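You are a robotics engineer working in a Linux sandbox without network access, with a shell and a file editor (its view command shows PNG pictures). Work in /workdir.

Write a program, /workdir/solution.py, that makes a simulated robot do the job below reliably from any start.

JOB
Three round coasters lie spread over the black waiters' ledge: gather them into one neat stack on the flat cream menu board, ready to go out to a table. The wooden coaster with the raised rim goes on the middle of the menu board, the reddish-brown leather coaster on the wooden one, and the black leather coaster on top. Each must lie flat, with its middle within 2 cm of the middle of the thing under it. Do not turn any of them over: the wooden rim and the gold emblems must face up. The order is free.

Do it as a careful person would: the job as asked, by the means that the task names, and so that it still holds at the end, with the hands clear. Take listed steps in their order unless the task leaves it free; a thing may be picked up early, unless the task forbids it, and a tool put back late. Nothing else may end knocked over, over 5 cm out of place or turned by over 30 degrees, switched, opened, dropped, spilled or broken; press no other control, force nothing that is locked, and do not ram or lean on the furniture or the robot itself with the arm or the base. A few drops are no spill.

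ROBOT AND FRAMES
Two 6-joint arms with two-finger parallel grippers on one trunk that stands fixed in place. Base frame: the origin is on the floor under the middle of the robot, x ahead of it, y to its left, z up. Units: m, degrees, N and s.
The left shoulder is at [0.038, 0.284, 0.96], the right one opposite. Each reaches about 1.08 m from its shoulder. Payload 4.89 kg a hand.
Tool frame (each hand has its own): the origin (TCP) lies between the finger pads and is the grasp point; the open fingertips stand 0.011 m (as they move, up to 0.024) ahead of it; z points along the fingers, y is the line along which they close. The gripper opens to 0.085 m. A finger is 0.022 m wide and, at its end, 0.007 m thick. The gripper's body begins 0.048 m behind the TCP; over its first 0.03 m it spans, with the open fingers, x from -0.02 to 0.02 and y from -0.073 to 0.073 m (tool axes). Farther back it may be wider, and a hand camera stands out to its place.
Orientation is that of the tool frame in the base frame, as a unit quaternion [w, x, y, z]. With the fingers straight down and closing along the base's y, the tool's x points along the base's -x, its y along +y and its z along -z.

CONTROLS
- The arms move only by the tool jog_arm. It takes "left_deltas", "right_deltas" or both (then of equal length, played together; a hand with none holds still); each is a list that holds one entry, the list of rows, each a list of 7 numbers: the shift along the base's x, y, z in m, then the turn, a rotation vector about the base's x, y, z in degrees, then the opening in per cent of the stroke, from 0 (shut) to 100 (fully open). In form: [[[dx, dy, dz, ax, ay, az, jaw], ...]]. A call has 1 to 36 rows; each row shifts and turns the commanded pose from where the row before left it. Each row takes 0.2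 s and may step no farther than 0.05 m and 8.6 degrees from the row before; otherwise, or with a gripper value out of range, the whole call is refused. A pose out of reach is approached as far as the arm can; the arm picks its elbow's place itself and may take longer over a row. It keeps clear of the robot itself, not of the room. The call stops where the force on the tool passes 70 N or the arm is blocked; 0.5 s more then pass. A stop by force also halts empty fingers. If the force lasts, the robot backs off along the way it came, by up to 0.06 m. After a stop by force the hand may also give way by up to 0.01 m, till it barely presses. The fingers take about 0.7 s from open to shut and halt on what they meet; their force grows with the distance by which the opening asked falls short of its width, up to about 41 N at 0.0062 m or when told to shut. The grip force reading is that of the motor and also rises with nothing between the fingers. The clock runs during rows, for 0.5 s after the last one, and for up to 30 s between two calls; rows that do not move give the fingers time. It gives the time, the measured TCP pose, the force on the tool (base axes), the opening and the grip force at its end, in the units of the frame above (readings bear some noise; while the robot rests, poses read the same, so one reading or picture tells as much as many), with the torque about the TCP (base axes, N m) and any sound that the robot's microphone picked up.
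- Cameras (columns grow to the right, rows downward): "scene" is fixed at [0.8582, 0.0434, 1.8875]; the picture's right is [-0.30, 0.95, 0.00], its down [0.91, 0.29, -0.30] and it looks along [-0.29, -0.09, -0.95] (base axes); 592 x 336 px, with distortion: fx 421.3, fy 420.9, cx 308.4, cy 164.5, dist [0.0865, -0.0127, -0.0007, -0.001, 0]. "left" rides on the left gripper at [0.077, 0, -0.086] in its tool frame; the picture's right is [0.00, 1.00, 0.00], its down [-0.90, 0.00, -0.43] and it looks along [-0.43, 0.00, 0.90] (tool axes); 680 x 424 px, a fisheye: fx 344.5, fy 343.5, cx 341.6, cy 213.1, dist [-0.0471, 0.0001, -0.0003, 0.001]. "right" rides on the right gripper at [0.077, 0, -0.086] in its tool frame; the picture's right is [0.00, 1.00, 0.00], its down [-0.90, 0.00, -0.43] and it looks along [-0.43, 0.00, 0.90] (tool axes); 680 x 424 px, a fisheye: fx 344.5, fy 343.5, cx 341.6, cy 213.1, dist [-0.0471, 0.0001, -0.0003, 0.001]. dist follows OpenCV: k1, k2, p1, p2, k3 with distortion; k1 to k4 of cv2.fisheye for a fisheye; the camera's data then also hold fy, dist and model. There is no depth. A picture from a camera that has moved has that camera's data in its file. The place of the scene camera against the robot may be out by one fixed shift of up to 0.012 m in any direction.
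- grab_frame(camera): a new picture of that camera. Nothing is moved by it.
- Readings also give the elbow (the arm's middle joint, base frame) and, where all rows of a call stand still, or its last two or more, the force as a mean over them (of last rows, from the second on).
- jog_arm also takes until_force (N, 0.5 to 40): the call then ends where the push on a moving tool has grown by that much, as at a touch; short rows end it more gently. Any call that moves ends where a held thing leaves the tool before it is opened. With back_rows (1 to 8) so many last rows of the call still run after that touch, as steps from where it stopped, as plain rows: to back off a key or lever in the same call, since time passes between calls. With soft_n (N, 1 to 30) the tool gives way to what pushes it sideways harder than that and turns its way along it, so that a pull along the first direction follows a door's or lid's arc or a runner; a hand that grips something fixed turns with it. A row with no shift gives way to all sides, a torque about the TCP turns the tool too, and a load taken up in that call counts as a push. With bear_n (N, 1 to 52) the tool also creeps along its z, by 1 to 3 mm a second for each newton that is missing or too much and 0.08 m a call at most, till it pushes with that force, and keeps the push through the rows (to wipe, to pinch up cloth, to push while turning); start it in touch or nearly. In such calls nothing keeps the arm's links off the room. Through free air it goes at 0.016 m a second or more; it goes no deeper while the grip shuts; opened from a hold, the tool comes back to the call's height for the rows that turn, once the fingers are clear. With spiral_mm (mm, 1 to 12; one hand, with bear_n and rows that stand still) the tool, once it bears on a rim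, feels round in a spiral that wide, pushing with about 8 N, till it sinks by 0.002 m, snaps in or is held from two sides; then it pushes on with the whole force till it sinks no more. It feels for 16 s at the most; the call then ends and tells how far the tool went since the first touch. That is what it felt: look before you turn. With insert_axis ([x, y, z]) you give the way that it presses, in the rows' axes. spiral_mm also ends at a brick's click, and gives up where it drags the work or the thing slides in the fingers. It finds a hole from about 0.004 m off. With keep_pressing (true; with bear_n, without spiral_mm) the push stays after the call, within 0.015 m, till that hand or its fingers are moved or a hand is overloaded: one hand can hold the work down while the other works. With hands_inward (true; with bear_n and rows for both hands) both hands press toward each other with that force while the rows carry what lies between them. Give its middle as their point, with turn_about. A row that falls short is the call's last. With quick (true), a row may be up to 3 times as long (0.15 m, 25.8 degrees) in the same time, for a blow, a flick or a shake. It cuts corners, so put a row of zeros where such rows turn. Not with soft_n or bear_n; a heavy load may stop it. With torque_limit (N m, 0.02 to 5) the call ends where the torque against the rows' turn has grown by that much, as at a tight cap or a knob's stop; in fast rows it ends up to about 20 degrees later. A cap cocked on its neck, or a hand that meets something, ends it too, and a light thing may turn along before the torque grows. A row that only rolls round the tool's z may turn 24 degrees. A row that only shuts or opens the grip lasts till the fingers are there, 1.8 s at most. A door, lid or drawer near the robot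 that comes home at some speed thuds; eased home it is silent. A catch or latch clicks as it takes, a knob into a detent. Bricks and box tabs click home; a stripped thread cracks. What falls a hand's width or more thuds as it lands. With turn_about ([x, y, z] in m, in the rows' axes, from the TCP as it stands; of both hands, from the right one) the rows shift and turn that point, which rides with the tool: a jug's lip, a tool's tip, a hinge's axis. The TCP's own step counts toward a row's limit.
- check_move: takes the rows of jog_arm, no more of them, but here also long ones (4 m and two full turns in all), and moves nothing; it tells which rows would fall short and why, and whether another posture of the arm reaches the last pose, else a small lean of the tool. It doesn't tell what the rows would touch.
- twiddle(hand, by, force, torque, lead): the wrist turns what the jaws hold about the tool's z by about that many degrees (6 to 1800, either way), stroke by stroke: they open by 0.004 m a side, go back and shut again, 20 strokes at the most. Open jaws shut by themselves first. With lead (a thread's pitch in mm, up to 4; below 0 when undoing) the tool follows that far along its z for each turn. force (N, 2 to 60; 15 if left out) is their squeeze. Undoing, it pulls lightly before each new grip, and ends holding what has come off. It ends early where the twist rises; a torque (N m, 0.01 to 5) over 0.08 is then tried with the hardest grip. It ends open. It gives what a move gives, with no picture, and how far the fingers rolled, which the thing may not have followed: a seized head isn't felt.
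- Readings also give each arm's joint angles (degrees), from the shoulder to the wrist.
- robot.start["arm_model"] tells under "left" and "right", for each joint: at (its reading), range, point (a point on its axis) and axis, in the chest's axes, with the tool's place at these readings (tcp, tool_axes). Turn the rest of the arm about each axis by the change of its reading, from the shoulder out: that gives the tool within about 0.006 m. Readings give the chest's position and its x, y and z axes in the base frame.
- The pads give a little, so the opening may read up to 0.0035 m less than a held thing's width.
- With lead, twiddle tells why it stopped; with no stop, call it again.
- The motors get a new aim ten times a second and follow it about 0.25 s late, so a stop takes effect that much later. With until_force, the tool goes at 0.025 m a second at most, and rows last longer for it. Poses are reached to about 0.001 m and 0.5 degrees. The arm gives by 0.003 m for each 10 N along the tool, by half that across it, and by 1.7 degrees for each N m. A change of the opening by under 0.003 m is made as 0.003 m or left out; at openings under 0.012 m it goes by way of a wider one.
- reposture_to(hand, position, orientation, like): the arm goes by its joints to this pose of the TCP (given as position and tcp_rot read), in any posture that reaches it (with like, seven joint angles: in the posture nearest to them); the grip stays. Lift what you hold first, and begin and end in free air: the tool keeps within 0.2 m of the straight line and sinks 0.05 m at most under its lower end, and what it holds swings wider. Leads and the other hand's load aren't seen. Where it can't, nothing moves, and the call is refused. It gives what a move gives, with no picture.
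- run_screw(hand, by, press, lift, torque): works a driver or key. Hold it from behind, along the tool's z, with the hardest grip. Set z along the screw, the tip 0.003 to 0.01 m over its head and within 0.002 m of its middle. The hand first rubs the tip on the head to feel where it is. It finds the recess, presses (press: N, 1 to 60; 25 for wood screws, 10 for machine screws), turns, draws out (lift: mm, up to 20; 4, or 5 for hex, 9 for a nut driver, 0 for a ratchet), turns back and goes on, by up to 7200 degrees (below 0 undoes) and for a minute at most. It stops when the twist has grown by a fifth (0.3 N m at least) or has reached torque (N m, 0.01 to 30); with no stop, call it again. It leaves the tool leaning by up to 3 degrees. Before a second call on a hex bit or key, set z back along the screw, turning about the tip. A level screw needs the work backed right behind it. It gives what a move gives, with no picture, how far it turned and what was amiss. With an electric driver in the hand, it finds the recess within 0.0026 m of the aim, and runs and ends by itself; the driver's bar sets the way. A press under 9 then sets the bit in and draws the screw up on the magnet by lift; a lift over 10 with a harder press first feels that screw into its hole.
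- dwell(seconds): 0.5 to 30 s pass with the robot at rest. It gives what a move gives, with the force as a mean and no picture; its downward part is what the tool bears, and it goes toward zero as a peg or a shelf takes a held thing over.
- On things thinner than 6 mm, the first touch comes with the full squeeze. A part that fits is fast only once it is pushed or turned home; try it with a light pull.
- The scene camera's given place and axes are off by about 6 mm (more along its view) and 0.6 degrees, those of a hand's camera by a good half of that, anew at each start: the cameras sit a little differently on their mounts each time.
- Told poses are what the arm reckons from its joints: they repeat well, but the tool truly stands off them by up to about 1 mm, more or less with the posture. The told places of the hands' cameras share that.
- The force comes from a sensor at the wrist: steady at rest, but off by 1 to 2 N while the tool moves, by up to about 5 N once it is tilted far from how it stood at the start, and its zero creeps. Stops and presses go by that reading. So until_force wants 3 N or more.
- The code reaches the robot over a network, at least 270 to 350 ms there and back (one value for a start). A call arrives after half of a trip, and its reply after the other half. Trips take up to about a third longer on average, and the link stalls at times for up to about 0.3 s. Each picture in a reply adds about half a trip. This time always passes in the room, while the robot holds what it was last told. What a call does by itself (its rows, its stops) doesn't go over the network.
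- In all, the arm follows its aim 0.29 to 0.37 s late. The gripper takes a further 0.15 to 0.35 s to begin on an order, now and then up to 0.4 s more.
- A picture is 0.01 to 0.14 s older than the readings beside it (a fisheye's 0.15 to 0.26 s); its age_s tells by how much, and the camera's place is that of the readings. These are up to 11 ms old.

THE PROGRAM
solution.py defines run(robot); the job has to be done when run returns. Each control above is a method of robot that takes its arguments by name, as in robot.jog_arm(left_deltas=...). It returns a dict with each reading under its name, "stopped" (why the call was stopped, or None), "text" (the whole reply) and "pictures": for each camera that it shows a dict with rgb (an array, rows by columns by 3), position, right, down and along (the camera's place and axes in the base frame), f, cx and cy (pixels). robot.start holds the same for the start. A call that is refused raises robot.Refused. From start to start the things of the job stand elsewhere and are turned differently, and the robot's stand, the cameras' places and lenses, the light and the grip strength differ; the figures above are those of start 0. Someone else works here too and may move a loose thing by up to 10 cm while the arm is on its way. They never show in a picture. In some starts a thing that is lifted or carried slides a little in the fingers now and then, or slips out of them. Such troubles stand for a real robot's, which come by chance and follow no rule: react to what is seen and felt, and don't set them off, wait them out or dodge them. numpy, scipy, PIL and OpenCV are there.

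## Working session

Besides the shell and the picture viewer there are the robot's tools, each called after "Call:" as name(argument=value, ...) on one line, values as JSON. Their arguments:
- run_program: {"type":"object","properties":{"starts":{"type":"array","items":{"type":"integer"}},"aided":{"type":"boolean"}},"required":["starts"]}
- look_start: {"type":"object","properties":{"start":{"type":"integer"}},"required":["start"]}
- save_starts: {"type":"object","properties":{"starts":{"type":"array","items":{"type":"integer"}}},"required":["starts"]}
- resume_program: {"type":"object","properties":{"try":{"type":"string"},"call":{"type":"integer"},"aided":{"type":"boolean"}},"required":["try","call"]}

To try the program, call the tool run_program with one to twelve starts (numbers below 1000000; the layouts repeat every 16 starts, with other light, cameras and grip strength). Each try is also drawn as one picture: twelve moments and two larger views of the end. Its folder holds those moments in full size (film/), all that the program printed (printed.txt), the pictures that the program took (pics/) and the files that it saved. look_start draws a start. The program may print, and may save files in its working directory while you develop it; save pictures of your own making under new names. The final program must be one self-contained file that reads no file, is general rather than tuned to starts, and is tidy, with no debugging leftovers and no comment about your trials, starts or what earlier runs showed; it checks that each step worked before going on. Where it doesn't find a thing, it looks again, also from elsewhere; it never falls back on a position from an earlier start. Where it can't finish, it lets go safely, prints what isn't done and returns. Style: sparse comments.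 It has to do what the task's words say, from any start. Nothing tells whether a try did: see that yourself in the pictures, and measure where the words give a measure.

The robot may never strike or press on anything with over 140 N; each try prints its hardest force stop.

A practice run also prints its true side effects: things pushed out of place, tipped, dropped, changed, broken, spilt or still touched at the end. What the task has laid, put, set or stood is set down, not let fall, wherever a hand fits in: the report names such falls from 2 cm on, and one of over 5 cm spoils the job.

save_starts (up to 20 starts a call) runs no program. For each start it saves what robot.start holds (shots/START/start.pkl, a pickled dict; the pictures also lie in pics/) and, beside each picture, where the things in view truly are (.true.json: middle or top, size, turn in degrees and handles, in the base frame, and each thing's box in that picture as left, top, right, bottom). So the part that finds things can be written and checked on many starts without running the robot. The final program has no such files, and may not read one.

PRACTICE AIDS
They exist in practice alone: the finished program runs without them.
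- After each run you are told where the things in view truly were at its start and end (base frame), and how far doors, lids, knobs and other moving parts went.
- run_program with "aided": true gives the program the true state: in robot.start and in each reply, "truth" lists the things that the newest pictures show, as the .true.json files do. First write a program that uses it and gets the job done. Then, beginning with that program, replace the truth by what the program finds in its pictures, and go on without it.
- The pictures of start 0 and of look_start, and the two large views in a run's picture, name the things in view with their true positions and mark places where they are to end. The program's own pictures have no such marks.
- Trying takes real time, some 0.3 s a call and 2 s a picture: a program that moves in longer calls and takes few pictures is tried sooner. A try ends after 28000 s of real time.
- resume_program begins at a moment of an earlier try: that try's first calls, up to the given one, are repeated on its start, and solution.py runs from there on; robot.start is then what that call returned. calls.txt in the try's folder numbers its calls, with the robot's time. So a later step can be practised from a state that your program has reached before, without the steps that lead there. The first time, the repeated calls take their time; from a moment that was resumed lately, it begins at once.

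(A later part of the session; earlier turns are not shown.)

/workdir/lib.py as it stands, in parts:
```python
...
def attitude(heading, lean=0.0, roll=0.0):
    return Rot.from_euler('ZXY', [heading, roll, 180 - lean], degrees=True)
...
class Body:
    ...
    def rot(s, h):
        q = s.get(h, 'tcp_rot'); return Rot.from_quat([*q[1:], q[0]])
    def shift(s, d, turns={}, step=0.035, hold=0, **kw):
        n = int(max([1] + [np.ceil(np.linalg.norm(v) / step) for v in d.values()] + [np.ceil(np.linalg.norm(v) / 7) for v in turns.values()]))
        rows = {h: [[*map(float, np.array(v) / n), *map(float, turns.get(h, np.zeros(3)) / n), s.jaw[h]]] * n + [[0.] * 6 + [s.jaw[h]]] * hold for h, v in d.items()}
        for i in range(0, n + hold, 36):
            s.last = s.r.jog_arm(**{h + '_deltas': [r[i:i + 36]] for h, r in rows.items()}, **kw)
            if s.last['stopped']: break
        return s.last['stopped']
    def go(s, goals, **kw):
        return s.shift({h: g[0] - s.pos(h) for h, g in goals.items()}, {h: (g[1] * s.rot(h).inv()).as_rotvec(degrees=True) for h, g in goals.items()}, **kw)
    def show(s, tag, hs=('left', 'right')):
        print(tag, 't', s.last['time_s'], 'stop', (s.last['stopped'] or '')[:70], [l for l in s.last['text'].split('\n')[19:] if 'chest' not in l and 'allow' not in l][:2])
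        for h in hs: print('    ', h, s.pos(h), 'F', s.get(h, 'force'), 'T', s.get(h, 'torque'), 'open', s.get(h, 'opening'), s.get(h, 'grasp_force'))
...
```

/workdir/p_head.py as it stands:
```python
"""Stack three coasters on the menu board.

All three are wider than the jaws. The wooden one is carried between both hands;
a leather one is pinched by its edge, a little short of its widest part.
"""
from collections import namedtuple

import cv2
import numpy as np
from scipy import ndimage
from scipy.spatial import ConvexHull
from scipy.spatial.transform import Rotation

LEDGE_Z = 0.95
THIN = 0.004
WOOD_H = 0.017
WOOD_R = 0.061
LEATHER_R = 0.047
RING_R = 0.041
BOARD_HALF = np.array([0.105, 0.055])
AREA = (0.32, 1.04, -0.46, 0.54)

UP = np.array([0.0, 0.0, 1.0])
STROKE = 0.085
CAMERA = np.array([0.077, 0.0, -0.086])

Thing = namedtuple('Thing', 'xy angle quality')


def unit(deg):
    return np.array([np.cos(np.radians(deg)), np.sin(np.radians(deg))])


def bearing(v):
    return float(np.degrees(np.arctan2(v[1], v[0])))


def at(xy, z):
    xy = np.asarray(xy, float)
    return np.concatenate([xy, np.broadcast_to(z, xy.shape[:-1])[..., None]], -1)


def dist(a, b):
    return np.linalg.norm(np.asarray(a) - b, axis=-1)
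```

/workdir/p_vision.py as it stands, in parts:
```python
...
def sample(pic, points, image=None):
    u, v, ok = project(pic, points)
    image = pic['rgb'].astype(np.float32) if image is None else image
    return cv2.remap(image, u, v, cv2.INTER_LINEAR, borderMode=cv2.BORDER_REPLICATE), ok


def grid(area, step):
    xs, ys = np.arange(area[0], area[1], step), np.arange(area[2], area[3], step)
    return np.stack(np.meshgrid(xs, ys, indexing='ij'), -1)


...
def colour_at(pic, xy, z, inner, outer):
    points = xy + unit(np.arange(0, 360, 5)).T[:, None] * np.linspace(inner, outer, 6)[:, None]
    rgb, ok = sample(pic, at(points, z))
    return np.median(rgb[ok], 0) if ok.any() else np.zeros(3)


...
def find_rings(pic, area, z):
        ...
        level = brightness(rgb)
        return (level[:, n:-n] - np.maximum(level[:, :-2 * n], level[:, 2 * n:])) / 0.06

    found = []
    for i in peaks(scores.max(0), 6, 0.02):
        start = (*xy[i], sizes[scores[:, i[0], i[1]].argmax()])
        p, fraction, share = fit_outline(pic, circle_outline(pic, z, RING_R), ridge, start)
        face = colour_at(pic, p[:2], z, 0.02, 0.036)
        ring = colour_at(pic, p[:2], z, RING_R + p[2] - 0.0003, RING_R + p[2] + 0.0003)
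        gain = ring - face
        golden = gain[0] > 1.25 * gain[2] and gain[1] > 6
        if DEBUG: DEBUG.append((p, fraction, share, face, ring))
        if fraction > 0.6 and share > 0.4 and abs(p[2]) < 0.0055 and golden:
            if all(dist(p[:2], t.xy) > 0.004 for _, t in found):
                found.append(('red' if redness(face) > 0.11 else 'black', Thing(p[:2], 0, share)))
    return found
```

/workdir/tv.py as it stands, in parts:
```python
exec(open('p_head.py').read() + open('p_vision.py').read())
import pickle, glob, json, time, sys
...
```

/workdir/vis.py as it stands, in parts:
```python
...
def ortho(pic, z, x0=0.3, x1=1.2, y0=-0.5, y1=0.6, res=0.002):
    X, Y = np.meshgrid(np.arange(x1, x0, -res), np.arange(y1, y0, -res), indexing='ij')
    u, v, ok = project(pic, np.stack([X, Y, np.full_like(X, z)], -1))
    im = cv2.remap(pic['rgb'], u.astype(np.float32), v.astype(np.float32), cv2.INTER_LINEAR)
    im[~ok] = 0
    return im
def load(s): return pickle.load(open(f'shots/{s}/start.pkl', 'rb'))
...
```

```bash
cd /workdir; python3 - <<'EOF'
import pickle, numpy as np
rows=pickle.load(open('v/rows.pkl','rb'))
red=lambda c:(c[0]-c[1])/(c[0]+c[1]+60)
print('scene true')
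for n,t,fr,sh,dr,face,ring in rows:
    if t and 'scene' in n and sh>0.3: print(n[:16],round(fr,2),round(sh,2),round(dr,4),face.round(),(ring-face).round(),round(red(face),2))
print('hand true redness', np.sort([round(float(red(r[5])),2) for r in rows if r[1] and 'scene' not in r[0] and r[2]>0.6 and r[3]>0.4]))
print('false top')
for n,t,fr,sh,dr,face,ring in sorted([r for r in rows if not r[1] and r[3]>0.3],key=lambda r:-r[2])[:14]: print(n,round(fr,2),round(sh,2),round(dr,4),face.round(),(ring-face).round())
EOF
```

```text
scene true
shots/0/scene 1.0 1.0 0.0006 [49. 41. 35.] [43. 35. 24.] 0.05
shots/0/scene 1.0 1.0 0.0009 [95. 41. 29.] [31. 30. 20.] 0.27
shots/1/scene 0.96 0.96 0.0007 [45. 39. 33.] [22. 20. 16.] 0.04
shots/1/scene 1.0 1.0 0.0008 [90. 42. 30.] [14. 20. 18.] 0.25
shots/2/scene 1.0 1.0 0.0008 [103.  51.  38.] [29. 27. 19.] 0.24
shots/2/scene 1.0 1.0 0.0004 [55. 46. 35.] [33. 27. 19.] 0.06
shots/3/scene 1.0 1.0 0.0005 [40. 33. 27.] [23. 20. 17.] 0.05
shots/3/scene 0.95 0.95 0.0004 [78. 33. 23.] [11. 16. 13.] 0.26
shots/4/scene 1.0 1.0 0.0001 [91. 41. 29.] [21. 21. 14.] 0.26
shots/4/scene 1.0 1.0 -0.0001 [53. 48. 41.] [26. 21. 15.] 0.03
shots/5/scene 1.0 1.0 -0.0001 [46. 40. 32.] [28. 23. 15.] 0.04
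shots/5/scene 1.0 1.0 0.0002 [95. 46. 32.] [20. 21. 15.] 0.25
shots/6/scene 0.99 0.99 -0.0 [58. 51. 42.] [39. 34. 23.] 0.04
shots/6/scene 1.0 1.0 0.0001 [101.  48.  33.] [25. 25. 17.] 0.25
shots/7/scene 1.0 1.0 0.0 [40. 35. 29.] [28. 23. 16.] 0.03
shots/7/scene 1.0 1.0 0.0004 [80. 36. 24.] [20. 21. 15.] 0.25
shots/8/scene 1.0 1.0 0.0 [45. 36. 29.] [24. 21. 16.] 0.06
shots/8/scene 0.98 0.98 0.0007 [93. 39. 26.] [18. 21. 18.] 0.28
shots/9/scene 1.0 1.0 0.0006 [83. 36. 25.] [21. 21. 14.] 0.26
shots/9/scene 1.0 1.0 0.0006 [39. 33. 26.] [23. 18. 12.] 0.04
shots/10/scene 1.0 1.0 0.0005 [52. 47. 42.] [28. 23. 18.] 0.03
shots/10/scene 1.0 1.0 0.0007 [92. 45. 35.] [23. 24. 18.] 0.24
shots/11/scene 1.0 1.0 0.0003 [42. 35. 28.] [29. 24. 18.] 0.05
shots/11/scene 1.0 1.0 0.0005 [83. 38. 26.] [18. 20. 15.] 0.25
shots/12/scene 1.0 1.0 0.001 [36. 31. 25.] [23. 19. 14.] 0.04
shots/12/scene 1.0 1.0 0.0012 [83. 38. 26.] [22. 23. 16.] 0.25
shots/13/scene 1.0 1.0 0.0005 [100.  45.  32.] [22. 22. 16.] 0.27
shots/13/scene 1.0 1.0 0.0005 [58. 51. 43.] [26. 21. 15.] 0.04
shots/14/scene 1.0 1.0 -0.0001 [43. 37. 31.] [25. 20. 15.] 0.04
shots/14/scene 1.0 1.0 0.0001 [99. 49. 38.] [21. 22. 17.] 0.24
shots/15/scene 1.0 1.0 0.0001 [53. 44. 37.] [24. 19. 15.] 0.05
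shots/15/scene 1.0 1.0 0.0003 [93. 40. 27.] [15. 18. 15.] 0.27
009_start16/0sta 0.99 0.99 0.0012 [85. 37. 25.] [13. 16. 12.] 0.26
009_start16/0sta 1.0 1.0 0.0008 [42. 35. 29.] [18. 14.  9.] 0.05
009_start20/0sta 1.0 1.0 0.0003 [51. 43. 36.] [21. 18. 13.] 0.05
009_start20/0sta 0.98 0.98 0.0001 [96. 44. 30.] [11. 16. 13.] 0.26
009_start23/0sta 1.0 1.0 0.0003 [78. 34. 22.] [10. 14. 12.] 0.25
009_start23/0sta 1.0 1.0 0.0001 [42. 35. 28.] [17. 15. 11.] 0.05
009_start26/0sta 1.0 1.0 -0.0001 [59. 48. 39.] [27. 20. 14.] 0.07
009_start26/0sta 1.0 1.0 0.0001 [99. 44. 31.] [21. 21. 15.] 0.27
009_start28/0sta 1.0 1.0 -0.0001 [36. 30. 24.] [17. 14. 10.] 0.04
009_start28/0sta 1.0 1.0 0.0 [79. 38. 27.] [14. 16. 12.] 0.23
009_start31/0sta 1.0 1.0 0.0002 [50. 43. 37.] [29. 25. 18.] 0.04
009_start31/0sta 1.0 1.0 0.0006 [99. 42. 29.] [25. 25. 20.] 0.28
hand true redness [-0.01 -0.01 -0.01 -0.   -0.   -0.    0.    0.01  0.01  0.01  0.01  0.01
  0.02  0.02  0.02  0.02  0.02  0.02  0.02  0.02  0.03  0.03  0.03  0.03
  0.03  0.03  0.03  0.03  0.03  0.03  0.03  0.03  0.03  0.03  0.03  0.03
  0.04  0.04  0.04  0.04  0.04  0.04  0.04  0.04  0.04  0.04  0.04  0.04
  0.04  0.04  0.04  0.04  0.05  0.05  0.05  0.05  0.05  0.06  0.06  0.06
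  0.06  0.06  0.07  0.14  0.15  0.16  0.16  0.17  0.18  0.18  0.18  0.19
  0.2   0.21  0.21  0.21  0.21  0.22  0.22  0.22  0.22  0.22  0.22  0.22
  0.22  0.23  0.23  0.23  0.23  0.23  0.23  0.23  0.24  0.24  0.24  0.24
  0.24  0.24  0.24  0.25  0.25  0.25  0.25  0.25  0.25  0.25  0.26  0.26
  0.26  0.26  0.26  0.26  0.26  0.27  0.27  0.27  0.27  0.27  0.27  0.27
  0.28  0.28  0.28  0.29]
false top
shots/8/scene 0.61 0.61 -0.0056 [26. 22. 23.] [20. 15. 10.]
shots/8/scene 0.6 0.6 -0.0044 [28. 23. 19.] [17. 11.  5.]
009_start28/0start/scene 0.6 0.6 -0.0021 [25. 22. 24.] [9. 7. 3.]
shots/3/scene 0.57 0.32 0.004 [6. 4. 3.] [22. 16. 11.]
shots/11/scene 0.55 0.32 0.0063 [3. 2. 1.] [43. 37. 30.]
009_start23/0start/scene 0.54 0.54 -0.0017 [26. 25. 27.] [11.  7.  3.]
009_start20/0start/scene 0.52 0.52 -0.0013 [29. 27. 35.] [ 5.  3. -2.]
009_start20/0start/scene 0.52 0.52 -0.0027 [26. 24. 23.] [24. 19. 13.]
shots/14/scene 0.51 0.38 -0.003 [14. 12. 10.] [19. 20. 20.]
shots/3/scene 0.51 0.36 -0.0002 [10.  7.  5.] [22. 23. 21.]
shots/1/scene 0.48 0.48 -0.0001 [11.  8.  6.] [19. 18. 17.]
shots/14/scene 0.48 0.48 -0.0068 [24. 22. 20.] [10.  5.  2.]
009_start26/0start/scene 0.48 0.48 -0.0046 [41. 29. 20.] [19. 18. 12.]
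shots/1/scene 0.47 0.47 -0.0005 [7. 5. 4.] [9. 8. 5.]
```

```bash
cd /workdir; cat > e8.py <<'EOF'
import pickle
def cam_pose(cam, heading, lean):
    R = attitude(heading, lean)
    return np.array(cam) - R.apply([0.077, 0, -0.086]), R
def run(robot):
    B = Body(robot); Z = 0.95
    log = [('start', robot.start['pictures'], robot.start['truth'])]
    def snap(tag, cam):
        r = robot.grab_frame(camera=cam); log.append((tag, r['pictures'], r['truth'])); return r['truth']
    T = robot.start['truth']
    wood = [np.array(t['centre']) for t in T if t['name'] == 'wooden coaster'][0]
    menu = [np.array(t['centre']) for t in T if t['name'] == 'menu board'][0]
    B.go({'left': cam_pose([0.42, 0.40, 1.36], -20, 10), 'right': cam_pose([max(wood[0], menu[0]) - 0.22, (wood[1] + menu[1]) / 2 - 0.08, 1.38], 10, 22)}, hold=1)
    B.show('a')
    for k in range(3):
        snap('stereo', 'right')
        if k < 2: B.shift({'right': np.array([0, 0.04, 0])}, hold=1)
    B.go({'right': (np.array([0.45, -0.45, 1.2]), attitude(0)), 'left': cam_pose([0.46, 0.20, 1.37], -20, 0)}, hold=1)
    snap('over', 'left')
    pickle.dump(log, open('log.pkl', 'wb'))
EOF
sed -i "s/B.show('a')//" e8.py; cat lib.py e8.py > solution.py
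```

```text
(no output)
```

Call:
run_program(starts=[32,33,34,35,36,37,38,39], aided=true)

```text
start 32: the program ran to its end; ended at 11 s after 8 calls; force stops 0; side effects: none; picture: runs/010_start32/film.png
truly, at the start (base frame, m): wooden coaster middle [0.795, -0.23, 0.958], turned -62.0 degrees; menu board middle [0.634, -0.062, 0.952], turned -140.0 degrees; coaster middle [0.585, 0.166, 0.952], turned 50.0 degrees; coaster middle [0.709, 0.247, 0.952], turned -63.0 degrees
truly, at the end (base frame, m): wooden coaster middle [0.795, -0.23, 0.958], turned -62.0 degrees; menu board middle [0.634, -0.062, 0.952], turned -140.0 degrees; coaster middle [0.585, 0.166, 0.952], turned 50.0 degrees; coaster middle [0.709, 0.247, 0.952], turned -63.0 degrees

start 33: the program ran to its end; ended at 13 s after 8 calls; force stops 0; side effects: none; picture: runs/010_start33/film.png
truly, at the start (base frame, m): wooden coaster middle [0.886, -0.213, 0.958], turned 5.0 degrees; menu board middle [0.794, 0.039, 0.952], turned -101.0 degrees; coaster middle [0.556, 0.115, 0.952], turned 81.0 degrees; coaster middle [0.648, 0.19, 0.952], turned 37.0 degrees
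truly, at the end (base frame, m): wooden coaster middle [0.886, -0.213, 0.958], turned 5.0 degrees; menu board middle [0.794, 0.039, 0.952], turned -101.0 degrees; coaster middle [0.556, 0.115, 0.952], turned 81.0 degrees; coaster middle [0.648, 0.19, 0.952], turned 37.0 degrees

start 34: the program ran to its end; ended at 11 s after 8 calls; force stops 0; side effects: none; picture: runs/010_start34/film.png
truly, at the start (base frame, m): wooden coaster middle [0.83, -0.263, 0.958], turned -4.0 degrees; menu board middle [0.67, -0.086, 0.952], turned -24.0 degrees; coaster middle [0.738, 0.109, 0.952], turned -160.0 degrees; coaster middle [0.467, 0.073, 0.952], turned -81.0 degrees; steel straw middle [0.918, -0.083, 1.047], turned -18.0 degrees; steel straw middle [0.981, -0.15, 1.06], turned -41.0 degrees; steel straw middle [0.971, -0.138, 1.047], turned -140.0 degrees
truly, at the end (base frame, m): wooden coaster middle [0.83, -0.263, 0.958], turned -4.0 degrees; menu board middle [0.67, -0.086, 0.952], turned -24.0 degrees; coaster middle [0.738, 0.109, 0.952], turned -160.0 degrees; coaster middle [0.467, 0.073, 0.952], turned -81.0 degrees

start 35: the program ran to its end; ended at 12 s after 8 calls; force stops 0; side effects: none; picture: runs/010_start35/film.png
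truly, at the start (base frame, m): wooden coaster middle [0.846, -0.158, 0.958], turned -36.0 degrees; menu board middle [0.665, -0.004, 0.952], turned -128.0 degrees; coaster middle [0.472, 0.132, 0.952], turned 73.0 degrees; coaster middle [0.686, 0.239, 0.952], turned 34.0 degrees
truly, at the end (base frame, m): wooden coaster middle [0.846, -0.158, 0.958], turned -36.0 degrees; menu board middle [0.665, -0.004, 0.952], turned -128.0 degrees; coaster middle [0.472, 0.132, 0.952], turned 73.0 degrees; coaster middle [0.686, 0.239, 0.952], turned 34.0 degrees

start 36: the program ran to its end; ended at 14 s after 8 calls; force stops 0; side effects: none; picture: runs/010_start36/film.png
truly, at the start (base frame, m): wooden coaster middle [0.913, -0.22, 0.958], turned -19.0 degrees; menu board middle [0.83, 0.025, 0.952], turned -51.0 degrees; coaster middle [0.547, 0.093, 0.952], turned -143.0 degrees; coaster middle [0.78, 0.18, 0.952], turned -65.0 degrees
truly, at the end (base frame, m): wooden coaster middle [0.913, -0.22, 0.958], turned -19.0 degrees; menu board middle [0.83, 0.025, 0.952], turned -51.0 degrees; coaster middle [0.547, 0.093, 0.952], turned -143.0 degrees; coaster middle [0.78, 0.18, 0.952], turned -65.0 degrees

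start 37: the program ran to its end; ended at 12 s after 8 calls; force stops 0; side effects: none; picture: runs/010_start37/film.png
truly, at the start (base frame, m): wooden coaster middle [0.811, -0.121, 0.958], turned -106.0 degrees; menu board middle [0.668, 0.039, 0.952], turned 45.0 degrees; coaster middle [0.747, 0.177, 0.952], turned -26.0 degrees; coaster middle [0.78, 0.322, 0.952], turned -128.0 degrees
truly, at the end (base frame, m): wooden coaster middle [0.811, -0.121, 0.958], turned -106.0 degrees; menu board middle [0.668, 0.039, 0.952], turned 45.0 degrees; coaster middle [0.747, 0.177, 0.952], turned -26.0 degrees; coaster middle [0.78, 0.322, 0.952], turned -128.0 degrees

start 38: the program ran to its end; ended at 12 s after 8 calls; force stops 0; side effects: none; picture: runs/010_start38/film.png
truly, at the start (base frame, m): wooden coaster middle [0.848, -0.149, 0.958], turned -17.0 degrees; menu board middle [0.727, 0.034, 0.952], turned 75.0 degrees; coaster middle [0.558, 0.132, 0.952], turned -171.0 degrees; coaster middle [0.8, 0.194, 0.952], turned -44.0 degrees
truly, at the end (base frame, m): wooden coaster middle [0.848, -0.149, 0.958], turned -17.0 degrees; menu board middle [0.727, 0.034, 0.952], turned 75.0 degrees; coaster middle [0.558, 0.132, 0.952], turned -171.0 degrees; coaster middle [0.8, 0.194, 0.952], turned -44.0 degrees

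start 39: the program ran to its end; ended at 13 s after 8 calls; force stops 0; side effects: none; picture: runs/010_start39/film.png
truly, at the start (base frame, m): wooden coaster middle [0.801, -0.241, 0.958], turned 112.0 degrees; menu board middle [0.782, 0.071, 0.952], turned -161.0 degrees; coaster middle [0.494, 0.156, 0.952], turned -46.0 degrees; coaster middle [0.713, 0.305, 0.952], turned -41.0 degrees
truly, at the end (base frame, m): wooden coaster middle [0.801, -0.241, 0.958], turned 112.0 degrees; menu board middle [0.782, 0.071, 0.952], turned -161.0 degrees; coaster middle [0.494, 0.156, 0.952], turned -46.0 degrees; coaster middle [0.713, 0.305, 0.952], turned -41.0 degrees
```

Call:
run_program(starts=[40,41,42,43,44,45,46,47], aided=true)

```text
start 40: the program ran to its end; ended at 12 s after 8 calls; force stops 0; side effects: none; picture: runs/011_start40/film.png
truly, at the start (base frame, m): wooden coaster middle [0.839, -0.245, 0.958], turned -40.0 degrees; menu board middle [0.692, 0.026, 0.952], turned -172.0 degrees; coaster middle [0.486, 0.159, 0.952], turned -90.0 degrees; coaster middle [0.675, 0.349, 0.952], turned -36.0 degrees
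truly, at the end (base frame, m): wooden coaster middle [0.839, -0.245, 0.958], turned -40.0 degrees; menu board middle [0.692, 0.026, 0.952], turned -172.0 degrees; coaster middle [0.486, 0.159, 0.952], turned -90.0 degrees; coaster middle [0.675, 0.349, 0.952], turned -36.0 degrees

start 41: the program ran to its end; ended at 14 s after 8 calls; force stops 0; side effects: none; picture: runs/011_start41/film.png
truly, at the start (base frame, m): wooden coaster middle [0.846, -0.204, 0.958], turned -35.0 degrees; menu board middle [0.7, 0.081, 0.952], turned -31.0 degrees; coaster middle [0.482, 0.132, 0.952], turned 163.0 degrees; coaster middle [0.658, 0.348, 0.952], turned -47.0 degrees
truly, at the end (base frame, m): wooden coaster middle [0.846, -0.204, 0.958], turned -35.0 degrees; menu board middle [0.7, 0.081, 0.952], turned -31.0 degrees; coaster middle [0.482, 0.132, 0.952], turned 163.0 degrees; coaster middle [0.658, 0.348, 0.952], turned -47.0 degrees

start 42: the program ran to its end; ended at 13 s after 8 calls; force stops 0; side effects: none; picture: runs/011_start42/film.png
truly, at the start (base frame, m): wooden coaster middle [0.819, -0.139, 0.958], turned 73.0 degrees; menu board middle [0.644, 0.009, 0.952], turned 76.0 degrees; coaster middle [0.568, 0.248, 0.952], turned -121.0 degrees; coaster middle [0.715, 0.192, 0.952], turned -128.0 degrees
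truly, at the end (base frame, m): wooden coaster middle [0.819, -0.139, 0.958], turned 73.0 degrees; menu board middle [0.644, 0.009, 0.952], turned 76.0 degrees; coaster middle [0.568, 0.248, 0.952], turned -121.0 degrees; coaster middle [0.715, 0.192, 0.952], turned -128.0 degrees; steel straw middle [0.89, 0.107, 1.051], turned -42.0 degrees; steel straw middle [0.902, 0.123, 1.059], turned -46.0 degrees; steel straw middle [0.882, 0.023, 1.047], turned -18.0 degrees

start 43: the program ran to its end; ended at 12 s after 8 calls; force stops 0; side effects: none; picture: runs/011_start43/film.png
truly, at the start (base frame, m): wooden coaster middle [0.822, -0.189, 0.958], turned -25.0 degrees; menu board middle [0.597, -0.031, 0.952], turned 45.0 degrees; coaster middle [0.479, 0.086, 0.952], turned 60.0 degrees; coaster middle [0.624, 0.129, 0.952], turned 131.0 degrees; steel straw middle [0.889, 0.037, 1.051], turned -42.0 degrees; steel straw middle [0.901, 0.053, 1.059], turned -46.0 degrees; steel straw middle [0.882, -0.047, 1.047], turned -18.0 degrees; steel straw middle [0.894, -0.026, 1.035], turned -50.0 degrees
truly, at the end (base frame, m): wooden coaster middle [0.822, -0.189, 0.958], turned -25.0 degrees; menu board middle [0.597, -0.031, 0.952], turned 45.0 degrees; coaster middle [0.479, 0.086, 0.952], turned 60.0 degrees; coaster middle [0.624, 0.129, 0.952], turned 131.0 degrees; steel straw middle [0.889, 0.037, 1.051], turned -42.0 degrees; steel straw middle [0.901, 0.053, 1.059], turned -46.0 degrees

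start 44: the program ran to its end; ended at 13 s after 8 calls; force stops 0; side effects: none; picture: runs/011_start44/film.png
truly, at the start (base frame, m): wooden coaster middle [0.827, -0.29, 0.958], turned -41.0 degrees; menu board middle [0.711, -0.023, 0.952], turned -74.0 degrees; coaster middle [0.628, 0.13, 0.952], turned 72.0 degrees; coaster middle [0.689, 0.344, 0.952], turned -50.0 degrees
truly, at the end (base frame, m): wooden coaster middle [0.827, -0.29, 0.958], turned -41.0 degrees; menu board middle [0.711, -0.023, 0.952], turned -74.0 degrees; coaster middle [0.628, 0.13, 0.952], turned 72.0 degrees; coaster middle [0.689, 0.344, 0.952], turned -50.0 degrees

start 45: the program ran to its end; ended at 13 s after 8 calls; force stops 0; side effects: none; picture: runs/011_start45/film.png
truly, at the start (base frame, m): wooden coaster middle [0.882, -0.227, 0.958], turned 100.0 degrees; menu board middle [0.655, 0.007, 0.952], turned -101.0 degrees; coaster middle [0.509, 0.127, 0.952], turned 118.0 degrees; coaster middle [0.745, 0.2, 0.952], turned -14.0 degrees
truly, at the end (base frame, m): wooden coaster middle [0.882, -0.227, 0.958], turned 100.0 degrees; menu board middle [0.655, 0.007, 0.952], turned -101.0 degrees; coaster middle [0.509, 0.127, 0.952], turned 118.0 degrees; coaster middle [0.745, 0.2, 0.952], turned -14.0 degrees

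start 46: the program ran to its end; ended at 13 s after 8 calls; force stops 0; side effects: none; picture: runs/011_start46/film.png
truly, at the start (base frame, m): wooden coaster middle [0.929, -0.216, 0.958], turned 52.0 degrees; menu board middle [0.702, -0.019, 0.952], turned 49.0 degrees; coaster middle [0.779, 0.131, 0.952], turned -16.0 degrees; coaster middle [0.759, 0.325, 0.952], turned -99.0 degrees
truly, at the end (base frame, m): wooden coaster middle [0.929, -0.216, 0.958], turned 52.0 degrees; menu board middle [0.702, -0.019, 0.952], turned 49.0 degrees; coaster middle [0.779, 0.131, 0.952], turned -16.0 degrees; coaster middle [0.759, 0.325, 0.952], turned -99.0 degrees

start 47: the program ran to its end; ended at 12 s after 8 calls; force stops 0; side effects: none; picture: runs/011_start47/film.png
truly, at the start (base frame, m): wooden coaster middle [0.815, -0.092, 0.958], turned -138.0 degrees; menu board middle [0.676, 0.045, 0.952], turned 140.0 degrees; coaster middle [0.532, 0.109, 0.952], turned 38.0 degrees; coaster middle [0.841, 0.298, 0.952], turned 58.0 degrees
truly, at the end (base frame, m): wooden coaster middle [0.815, -0.092, 0.958], turned -138.0 degrees; menu board middle [0.676, 0.045, 0.952], turned 140.0 degrees; coaster middle [0.532, 0.109, 0.952], turned 38.0 degrees; coaster middle [0.841, 0.298, 0.952], turned 58.0 degrees
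```

```bash
cd /workdir; ls; ls runs | tr '\n' ' '
python3 - <<'EOF'
s=open('p_vision.py').read()
s=s.replace("""        ring = colour_at(pic, p[:2], z, RING_R + p[2] - 0.0003, RING_R + p[2] + 0.0003)
        gain = ring - face
        golden = gain[0] > 1.25 * gain[2] and gain[1] > 6
        if DEBUG: DEBUG.append((p, fraction, share, face, ring))
        if fraction > 0.6 and share > 0.4 and abs(p[2]) < 0.0055 and golden:
""","""        if fraction > 0.72 and share > 0.4 and abs(p[2]) < 0.0055:
""")
open('p_vision.py','w').write(s)
EOF
cat > p_room.py <<'EOF'
# ---------------------------------------------------------------- room and arms

def tall_points(pics):
    """Points that stand well above the ledge, by a plane sweep over three views."""
    ref = pics[1]
    eye = np.asarray(ref['position'])
    ground = at(grid((eye[0], eye[0] + 1.0, eye[1] - 0.5, eye[1] + 0.8), 0.003), LEDGE_Z)
    rays = ground - eye
    greys = [cv2.GaussianBlur(np.sqrt(p['rgb'].astype(np.float32).mean(2) + 8), (0, 0), 0.9)
             for p in pics]

    def mean(a):
        return cv2.blur(a, (9, 9))

    def view(i, scale):
        grey, ok = sample(pics[i], eye + rays * scale, greys[i])
        m = mean(grey)
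        return grey, m, mean(grey * grey) - m * m + 0.004, mean(ok.astype(np.float32)) > 0.99

    g0, m0, v0, ok0 = view(1, 1)
    scales = 1 / np.linspace(0.45, 2.3, 56)
    match = np.array([np.minimum(*[(mean(g * g0) - m * m0) / np.sqrt(v * v0) * (ok & ok0)
                                   for g, m, v, ok in (view(0, s), view(2, s))])
                      for s in scales])
    level, best = match.argmax(0), match.max(0)
    rival = np.where(np.abs(np.arange(len(scales))[:, None, None] - level) > 4, match, -1).max(0)
    points = eye + rays * scales[level][..., None]
    tall = (best > 0.82) & (best - rival > 0.1) & (points[..., 2] > LEDGE_Z + 0.045)
    tall &= level < len(scales) - 1
    return points[ndimage.binary_opening(tall, np.ones((3, 3)))]


class Room:
    """Distance to whatever stands on the ledge."""
    CELL = 0.01
    ORIGIN = np.array([0.2, -0.7, LEDGE_Z])
    SHAPE = (110, 150, 45)

    def __init__(self, points):
        cells = np.round((points - self.ORIGIN) / self.CELL).astype(int)
        cells = cells[((cells >= 0) & (cells < self.SHAPE)).all(1)]
        solid = np.zeros(self.SHAPE, bool)
        solid[tuple(cells.T)] = True
        solid = np.logical_or.accumulate(solid[..., ::-1], 2)[..., ::-1]
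        bridge = dist(grid((-6, 7, -6, 7), 1), 0) <= 6
        solid |= ndimage.binary_closing(solid, bridge[..., None])
        solid[-1, -1, 0] = True
        self.field = ndimage.distance_transform_edt(~solid) * self.CELL

    def gap(self, points):
        cells = np.moveaxis((points - self.ORIGIN) / self.CELL, -1, 0)
        return ndimage.map_coordinates(self.field, cells, order=1, mode='nearest')

    def clearance(self, hand, tcp, rot, width):
        """Least gap between the room and the hand, camera and wrist."""
        wide = width / 2
        balls = np.array([(0, s * y, z, r) for s in (-1, 1) for y, z, r in (
            (wide + 0.004, 0.005, 0.014), (wide + 0.01, -0.03, 0.02),
            (0.035 + 0.4 * wide, -0.065, 0.024), (0.035, -0.095, 0.028))]
            + [(0, 0, -0.12, 0.045), (0, 0, -0.17, 0.045), (0.083, 0, -0.097, 0.034)])
        gaps = self.gap(tcp[..., None, :] + rot.apply(balls[:, :3])) - balls[:, 3]
        housings = self.gap(np.stack(wrist(hand, tcp, rot)[:3], -2)) - 0.06
        return np.minimum(gaps.min(-1), housings.min(-1))


def wrist(hand, tcp, rot):
    """Middles of the three wrist housings, and the reach that the arm has to spare."""
    side = 1 if hand == 'left' else -1
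    shoulder = np.array([0.06, 0.42 * side, 0.96])
    along = rot.apply(UP)
    outer = tcp - 0.242 * along
    d = outer - shoulder
    pan = np.arctan2(d[..., 1], d[..., 0]) + side * np.arcsin(0.134 / dist(d[..., :2], 0).clip(0.14))
    normal = np.stack([-np.sin(pan), np.cos(pan), 0 * pan], -1)
    link = np.cross(along, normal)
    middle = outer - 0.1 * link / dist(link, 0)[..., None]
    spare = 0.817 - dist(middle + 0.134 * side * normal, shoulder)
    return outer, middle, middle + 0.127 * side * normal, spare


def attitude(heading, lean=0.0):
    """Fingers down and tipped forward by lean; the camera trails behind the heading."""
    return Rotation.from_euler('ZY', [heading, 180 - lean], degrees=True)


def tip_length(width):
    return np.sqrt(0.057**2 - (width / 2 - 0.006)**2) - 0.0327


def fork_pose(xy, radius, heading, lean, width, tip_z, back=0.0):
    """Pose at which both fingers' front edges touch a disc, with their lowest point at tip_z."""
    s, c = np.sin(np.radians(lean)), np.cos(np.radians(lean))
    tip = tip_length(width)
    behind = np.sqrt(radius**2 - width**2 / 4) + 0.011 * c + tip * s + back
    return at(xy - behind * unit(heading), tip_z + 0.011 * s + tip * c), attitude(heading, lean)


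EOF
cat > tr.py <<'EOF'
exec(open('p_head.py').read() + open('p_vision.py').read() + open('p_room.py').read())
import pickle, glob, time
from vis import ortho
BOX={0:(0.936,-0.046),1:(1.034,-0.074),2:(0.958,-0.068),3:(0.974,-0.009),4:(1.028,-0.067),7:(0.961,-0.07),8:(0.931,-0.041),10:(0.922,0.038),11:(0.921,-0.032),12:(0.961,-0.114),15:(0.994,-0.01)}
ims=[]; out={}
for s in range(16):
    log=pickle.load(open(glob.glob(f'runs/01[01]_start{s+32}/log.pkl')[0],'rb'))
    pics=[p['right'] for t,p,_ in log if t=='stereo']
    t0=time.time(); P=tall_points(pics); room=Room(P); dt=time.time()-t0
    out[s]=(P,log[0][2])
    im=ortho(log[0][1]['scene'],0.95,0.45,1.2,-0.4,0.6,0.0025); im=(255*(im/255.)**0.7).astype(np.uint8)
    px=lambda q:np.c_[(0.6-q[:,1])/0.0025,(1.2-q[:,0])/0.0025].astype(np.int32)
    for k,col in ((3,(255,0,0)),(15,(255,255,0))):
        c=np.argwhere(room.field[:,:,k]==0)*0.01+Room.ORIGIN[:2]
        for q in px(c): cv2.circle(im,tuple(map(int,q)),1,col,-1)
    if s in BOX:
        q=np.array([np.array(BOX[s])+a*0.085*unit(-45)+b*0.06*unit(45) for a,b in ((1,1),(1,-1),(-1,-1),(-1,1))])
        cv2.polylines(im,[px(q)],True,(0,255,255))
    cv2.putText(im,f'{s} {len(P)} {dt:.1f}s',(5,20),0,0.6,(255,255,255),1)
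    ims.append(im)
cv2.imwrite('v/m.png',np.vstack([np.hstack(ims[i*4:i*4+4]) for i in range(4)])[...,::-1])
pickle.dump(out,open('v/rooms.pkl','wb'))
print(wrist('left',np.array([0.5197,0.2097,1.1744]),attitude(0)))
print(wrist('right',np.array([0.5301,-0.1823,1.1779]),attitude(0)))
print(wrist('left',np.array([0.8033,0.0564,1.1142]),attitude(-30))[3])
EOF
python3 tr.py
```

```text
e1.py
e2.py
e3.py
e4.py
e5.py
e6.py
e7.py
e8.py
lib.py
mont.py
p_head.py
p_vision.py
pics
runs
shots
solution.py
st.py
start0
tv.py
v
vis.py
002_start0 003_start0 004_start1 005_start1 006_start1 007_start0 007_start1 007_start8 007_start9 008_start0 008_start1 009_start16 009_start20 009_start23 009_start26 009_start28 009_start31 010_start32 010_start33 010_start34 010_start35 010_start36 010_start37 010_start38 010_start39 011_start40 011_start41 011_start42 011_start43 011_start44 011_start45 011_start46 011_start47 (array([0.5197, 0.2097, 1.4164]), array([0.42098957, 0.22570784, 1.4164    ]), array([0.44131952, 0.35107009, 1.4164    ]), np.float64(0.2183282425743277))
(array([ 0.5301, -0.1823,  1.4199]), array([ 0.43231663, -0.20323832,  1.4199    ]), array([ 0.45890831, -0.3274232 ,  1.4199    ]), np.float64(0.20124249051211296))
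-0.0017853937991800795
```

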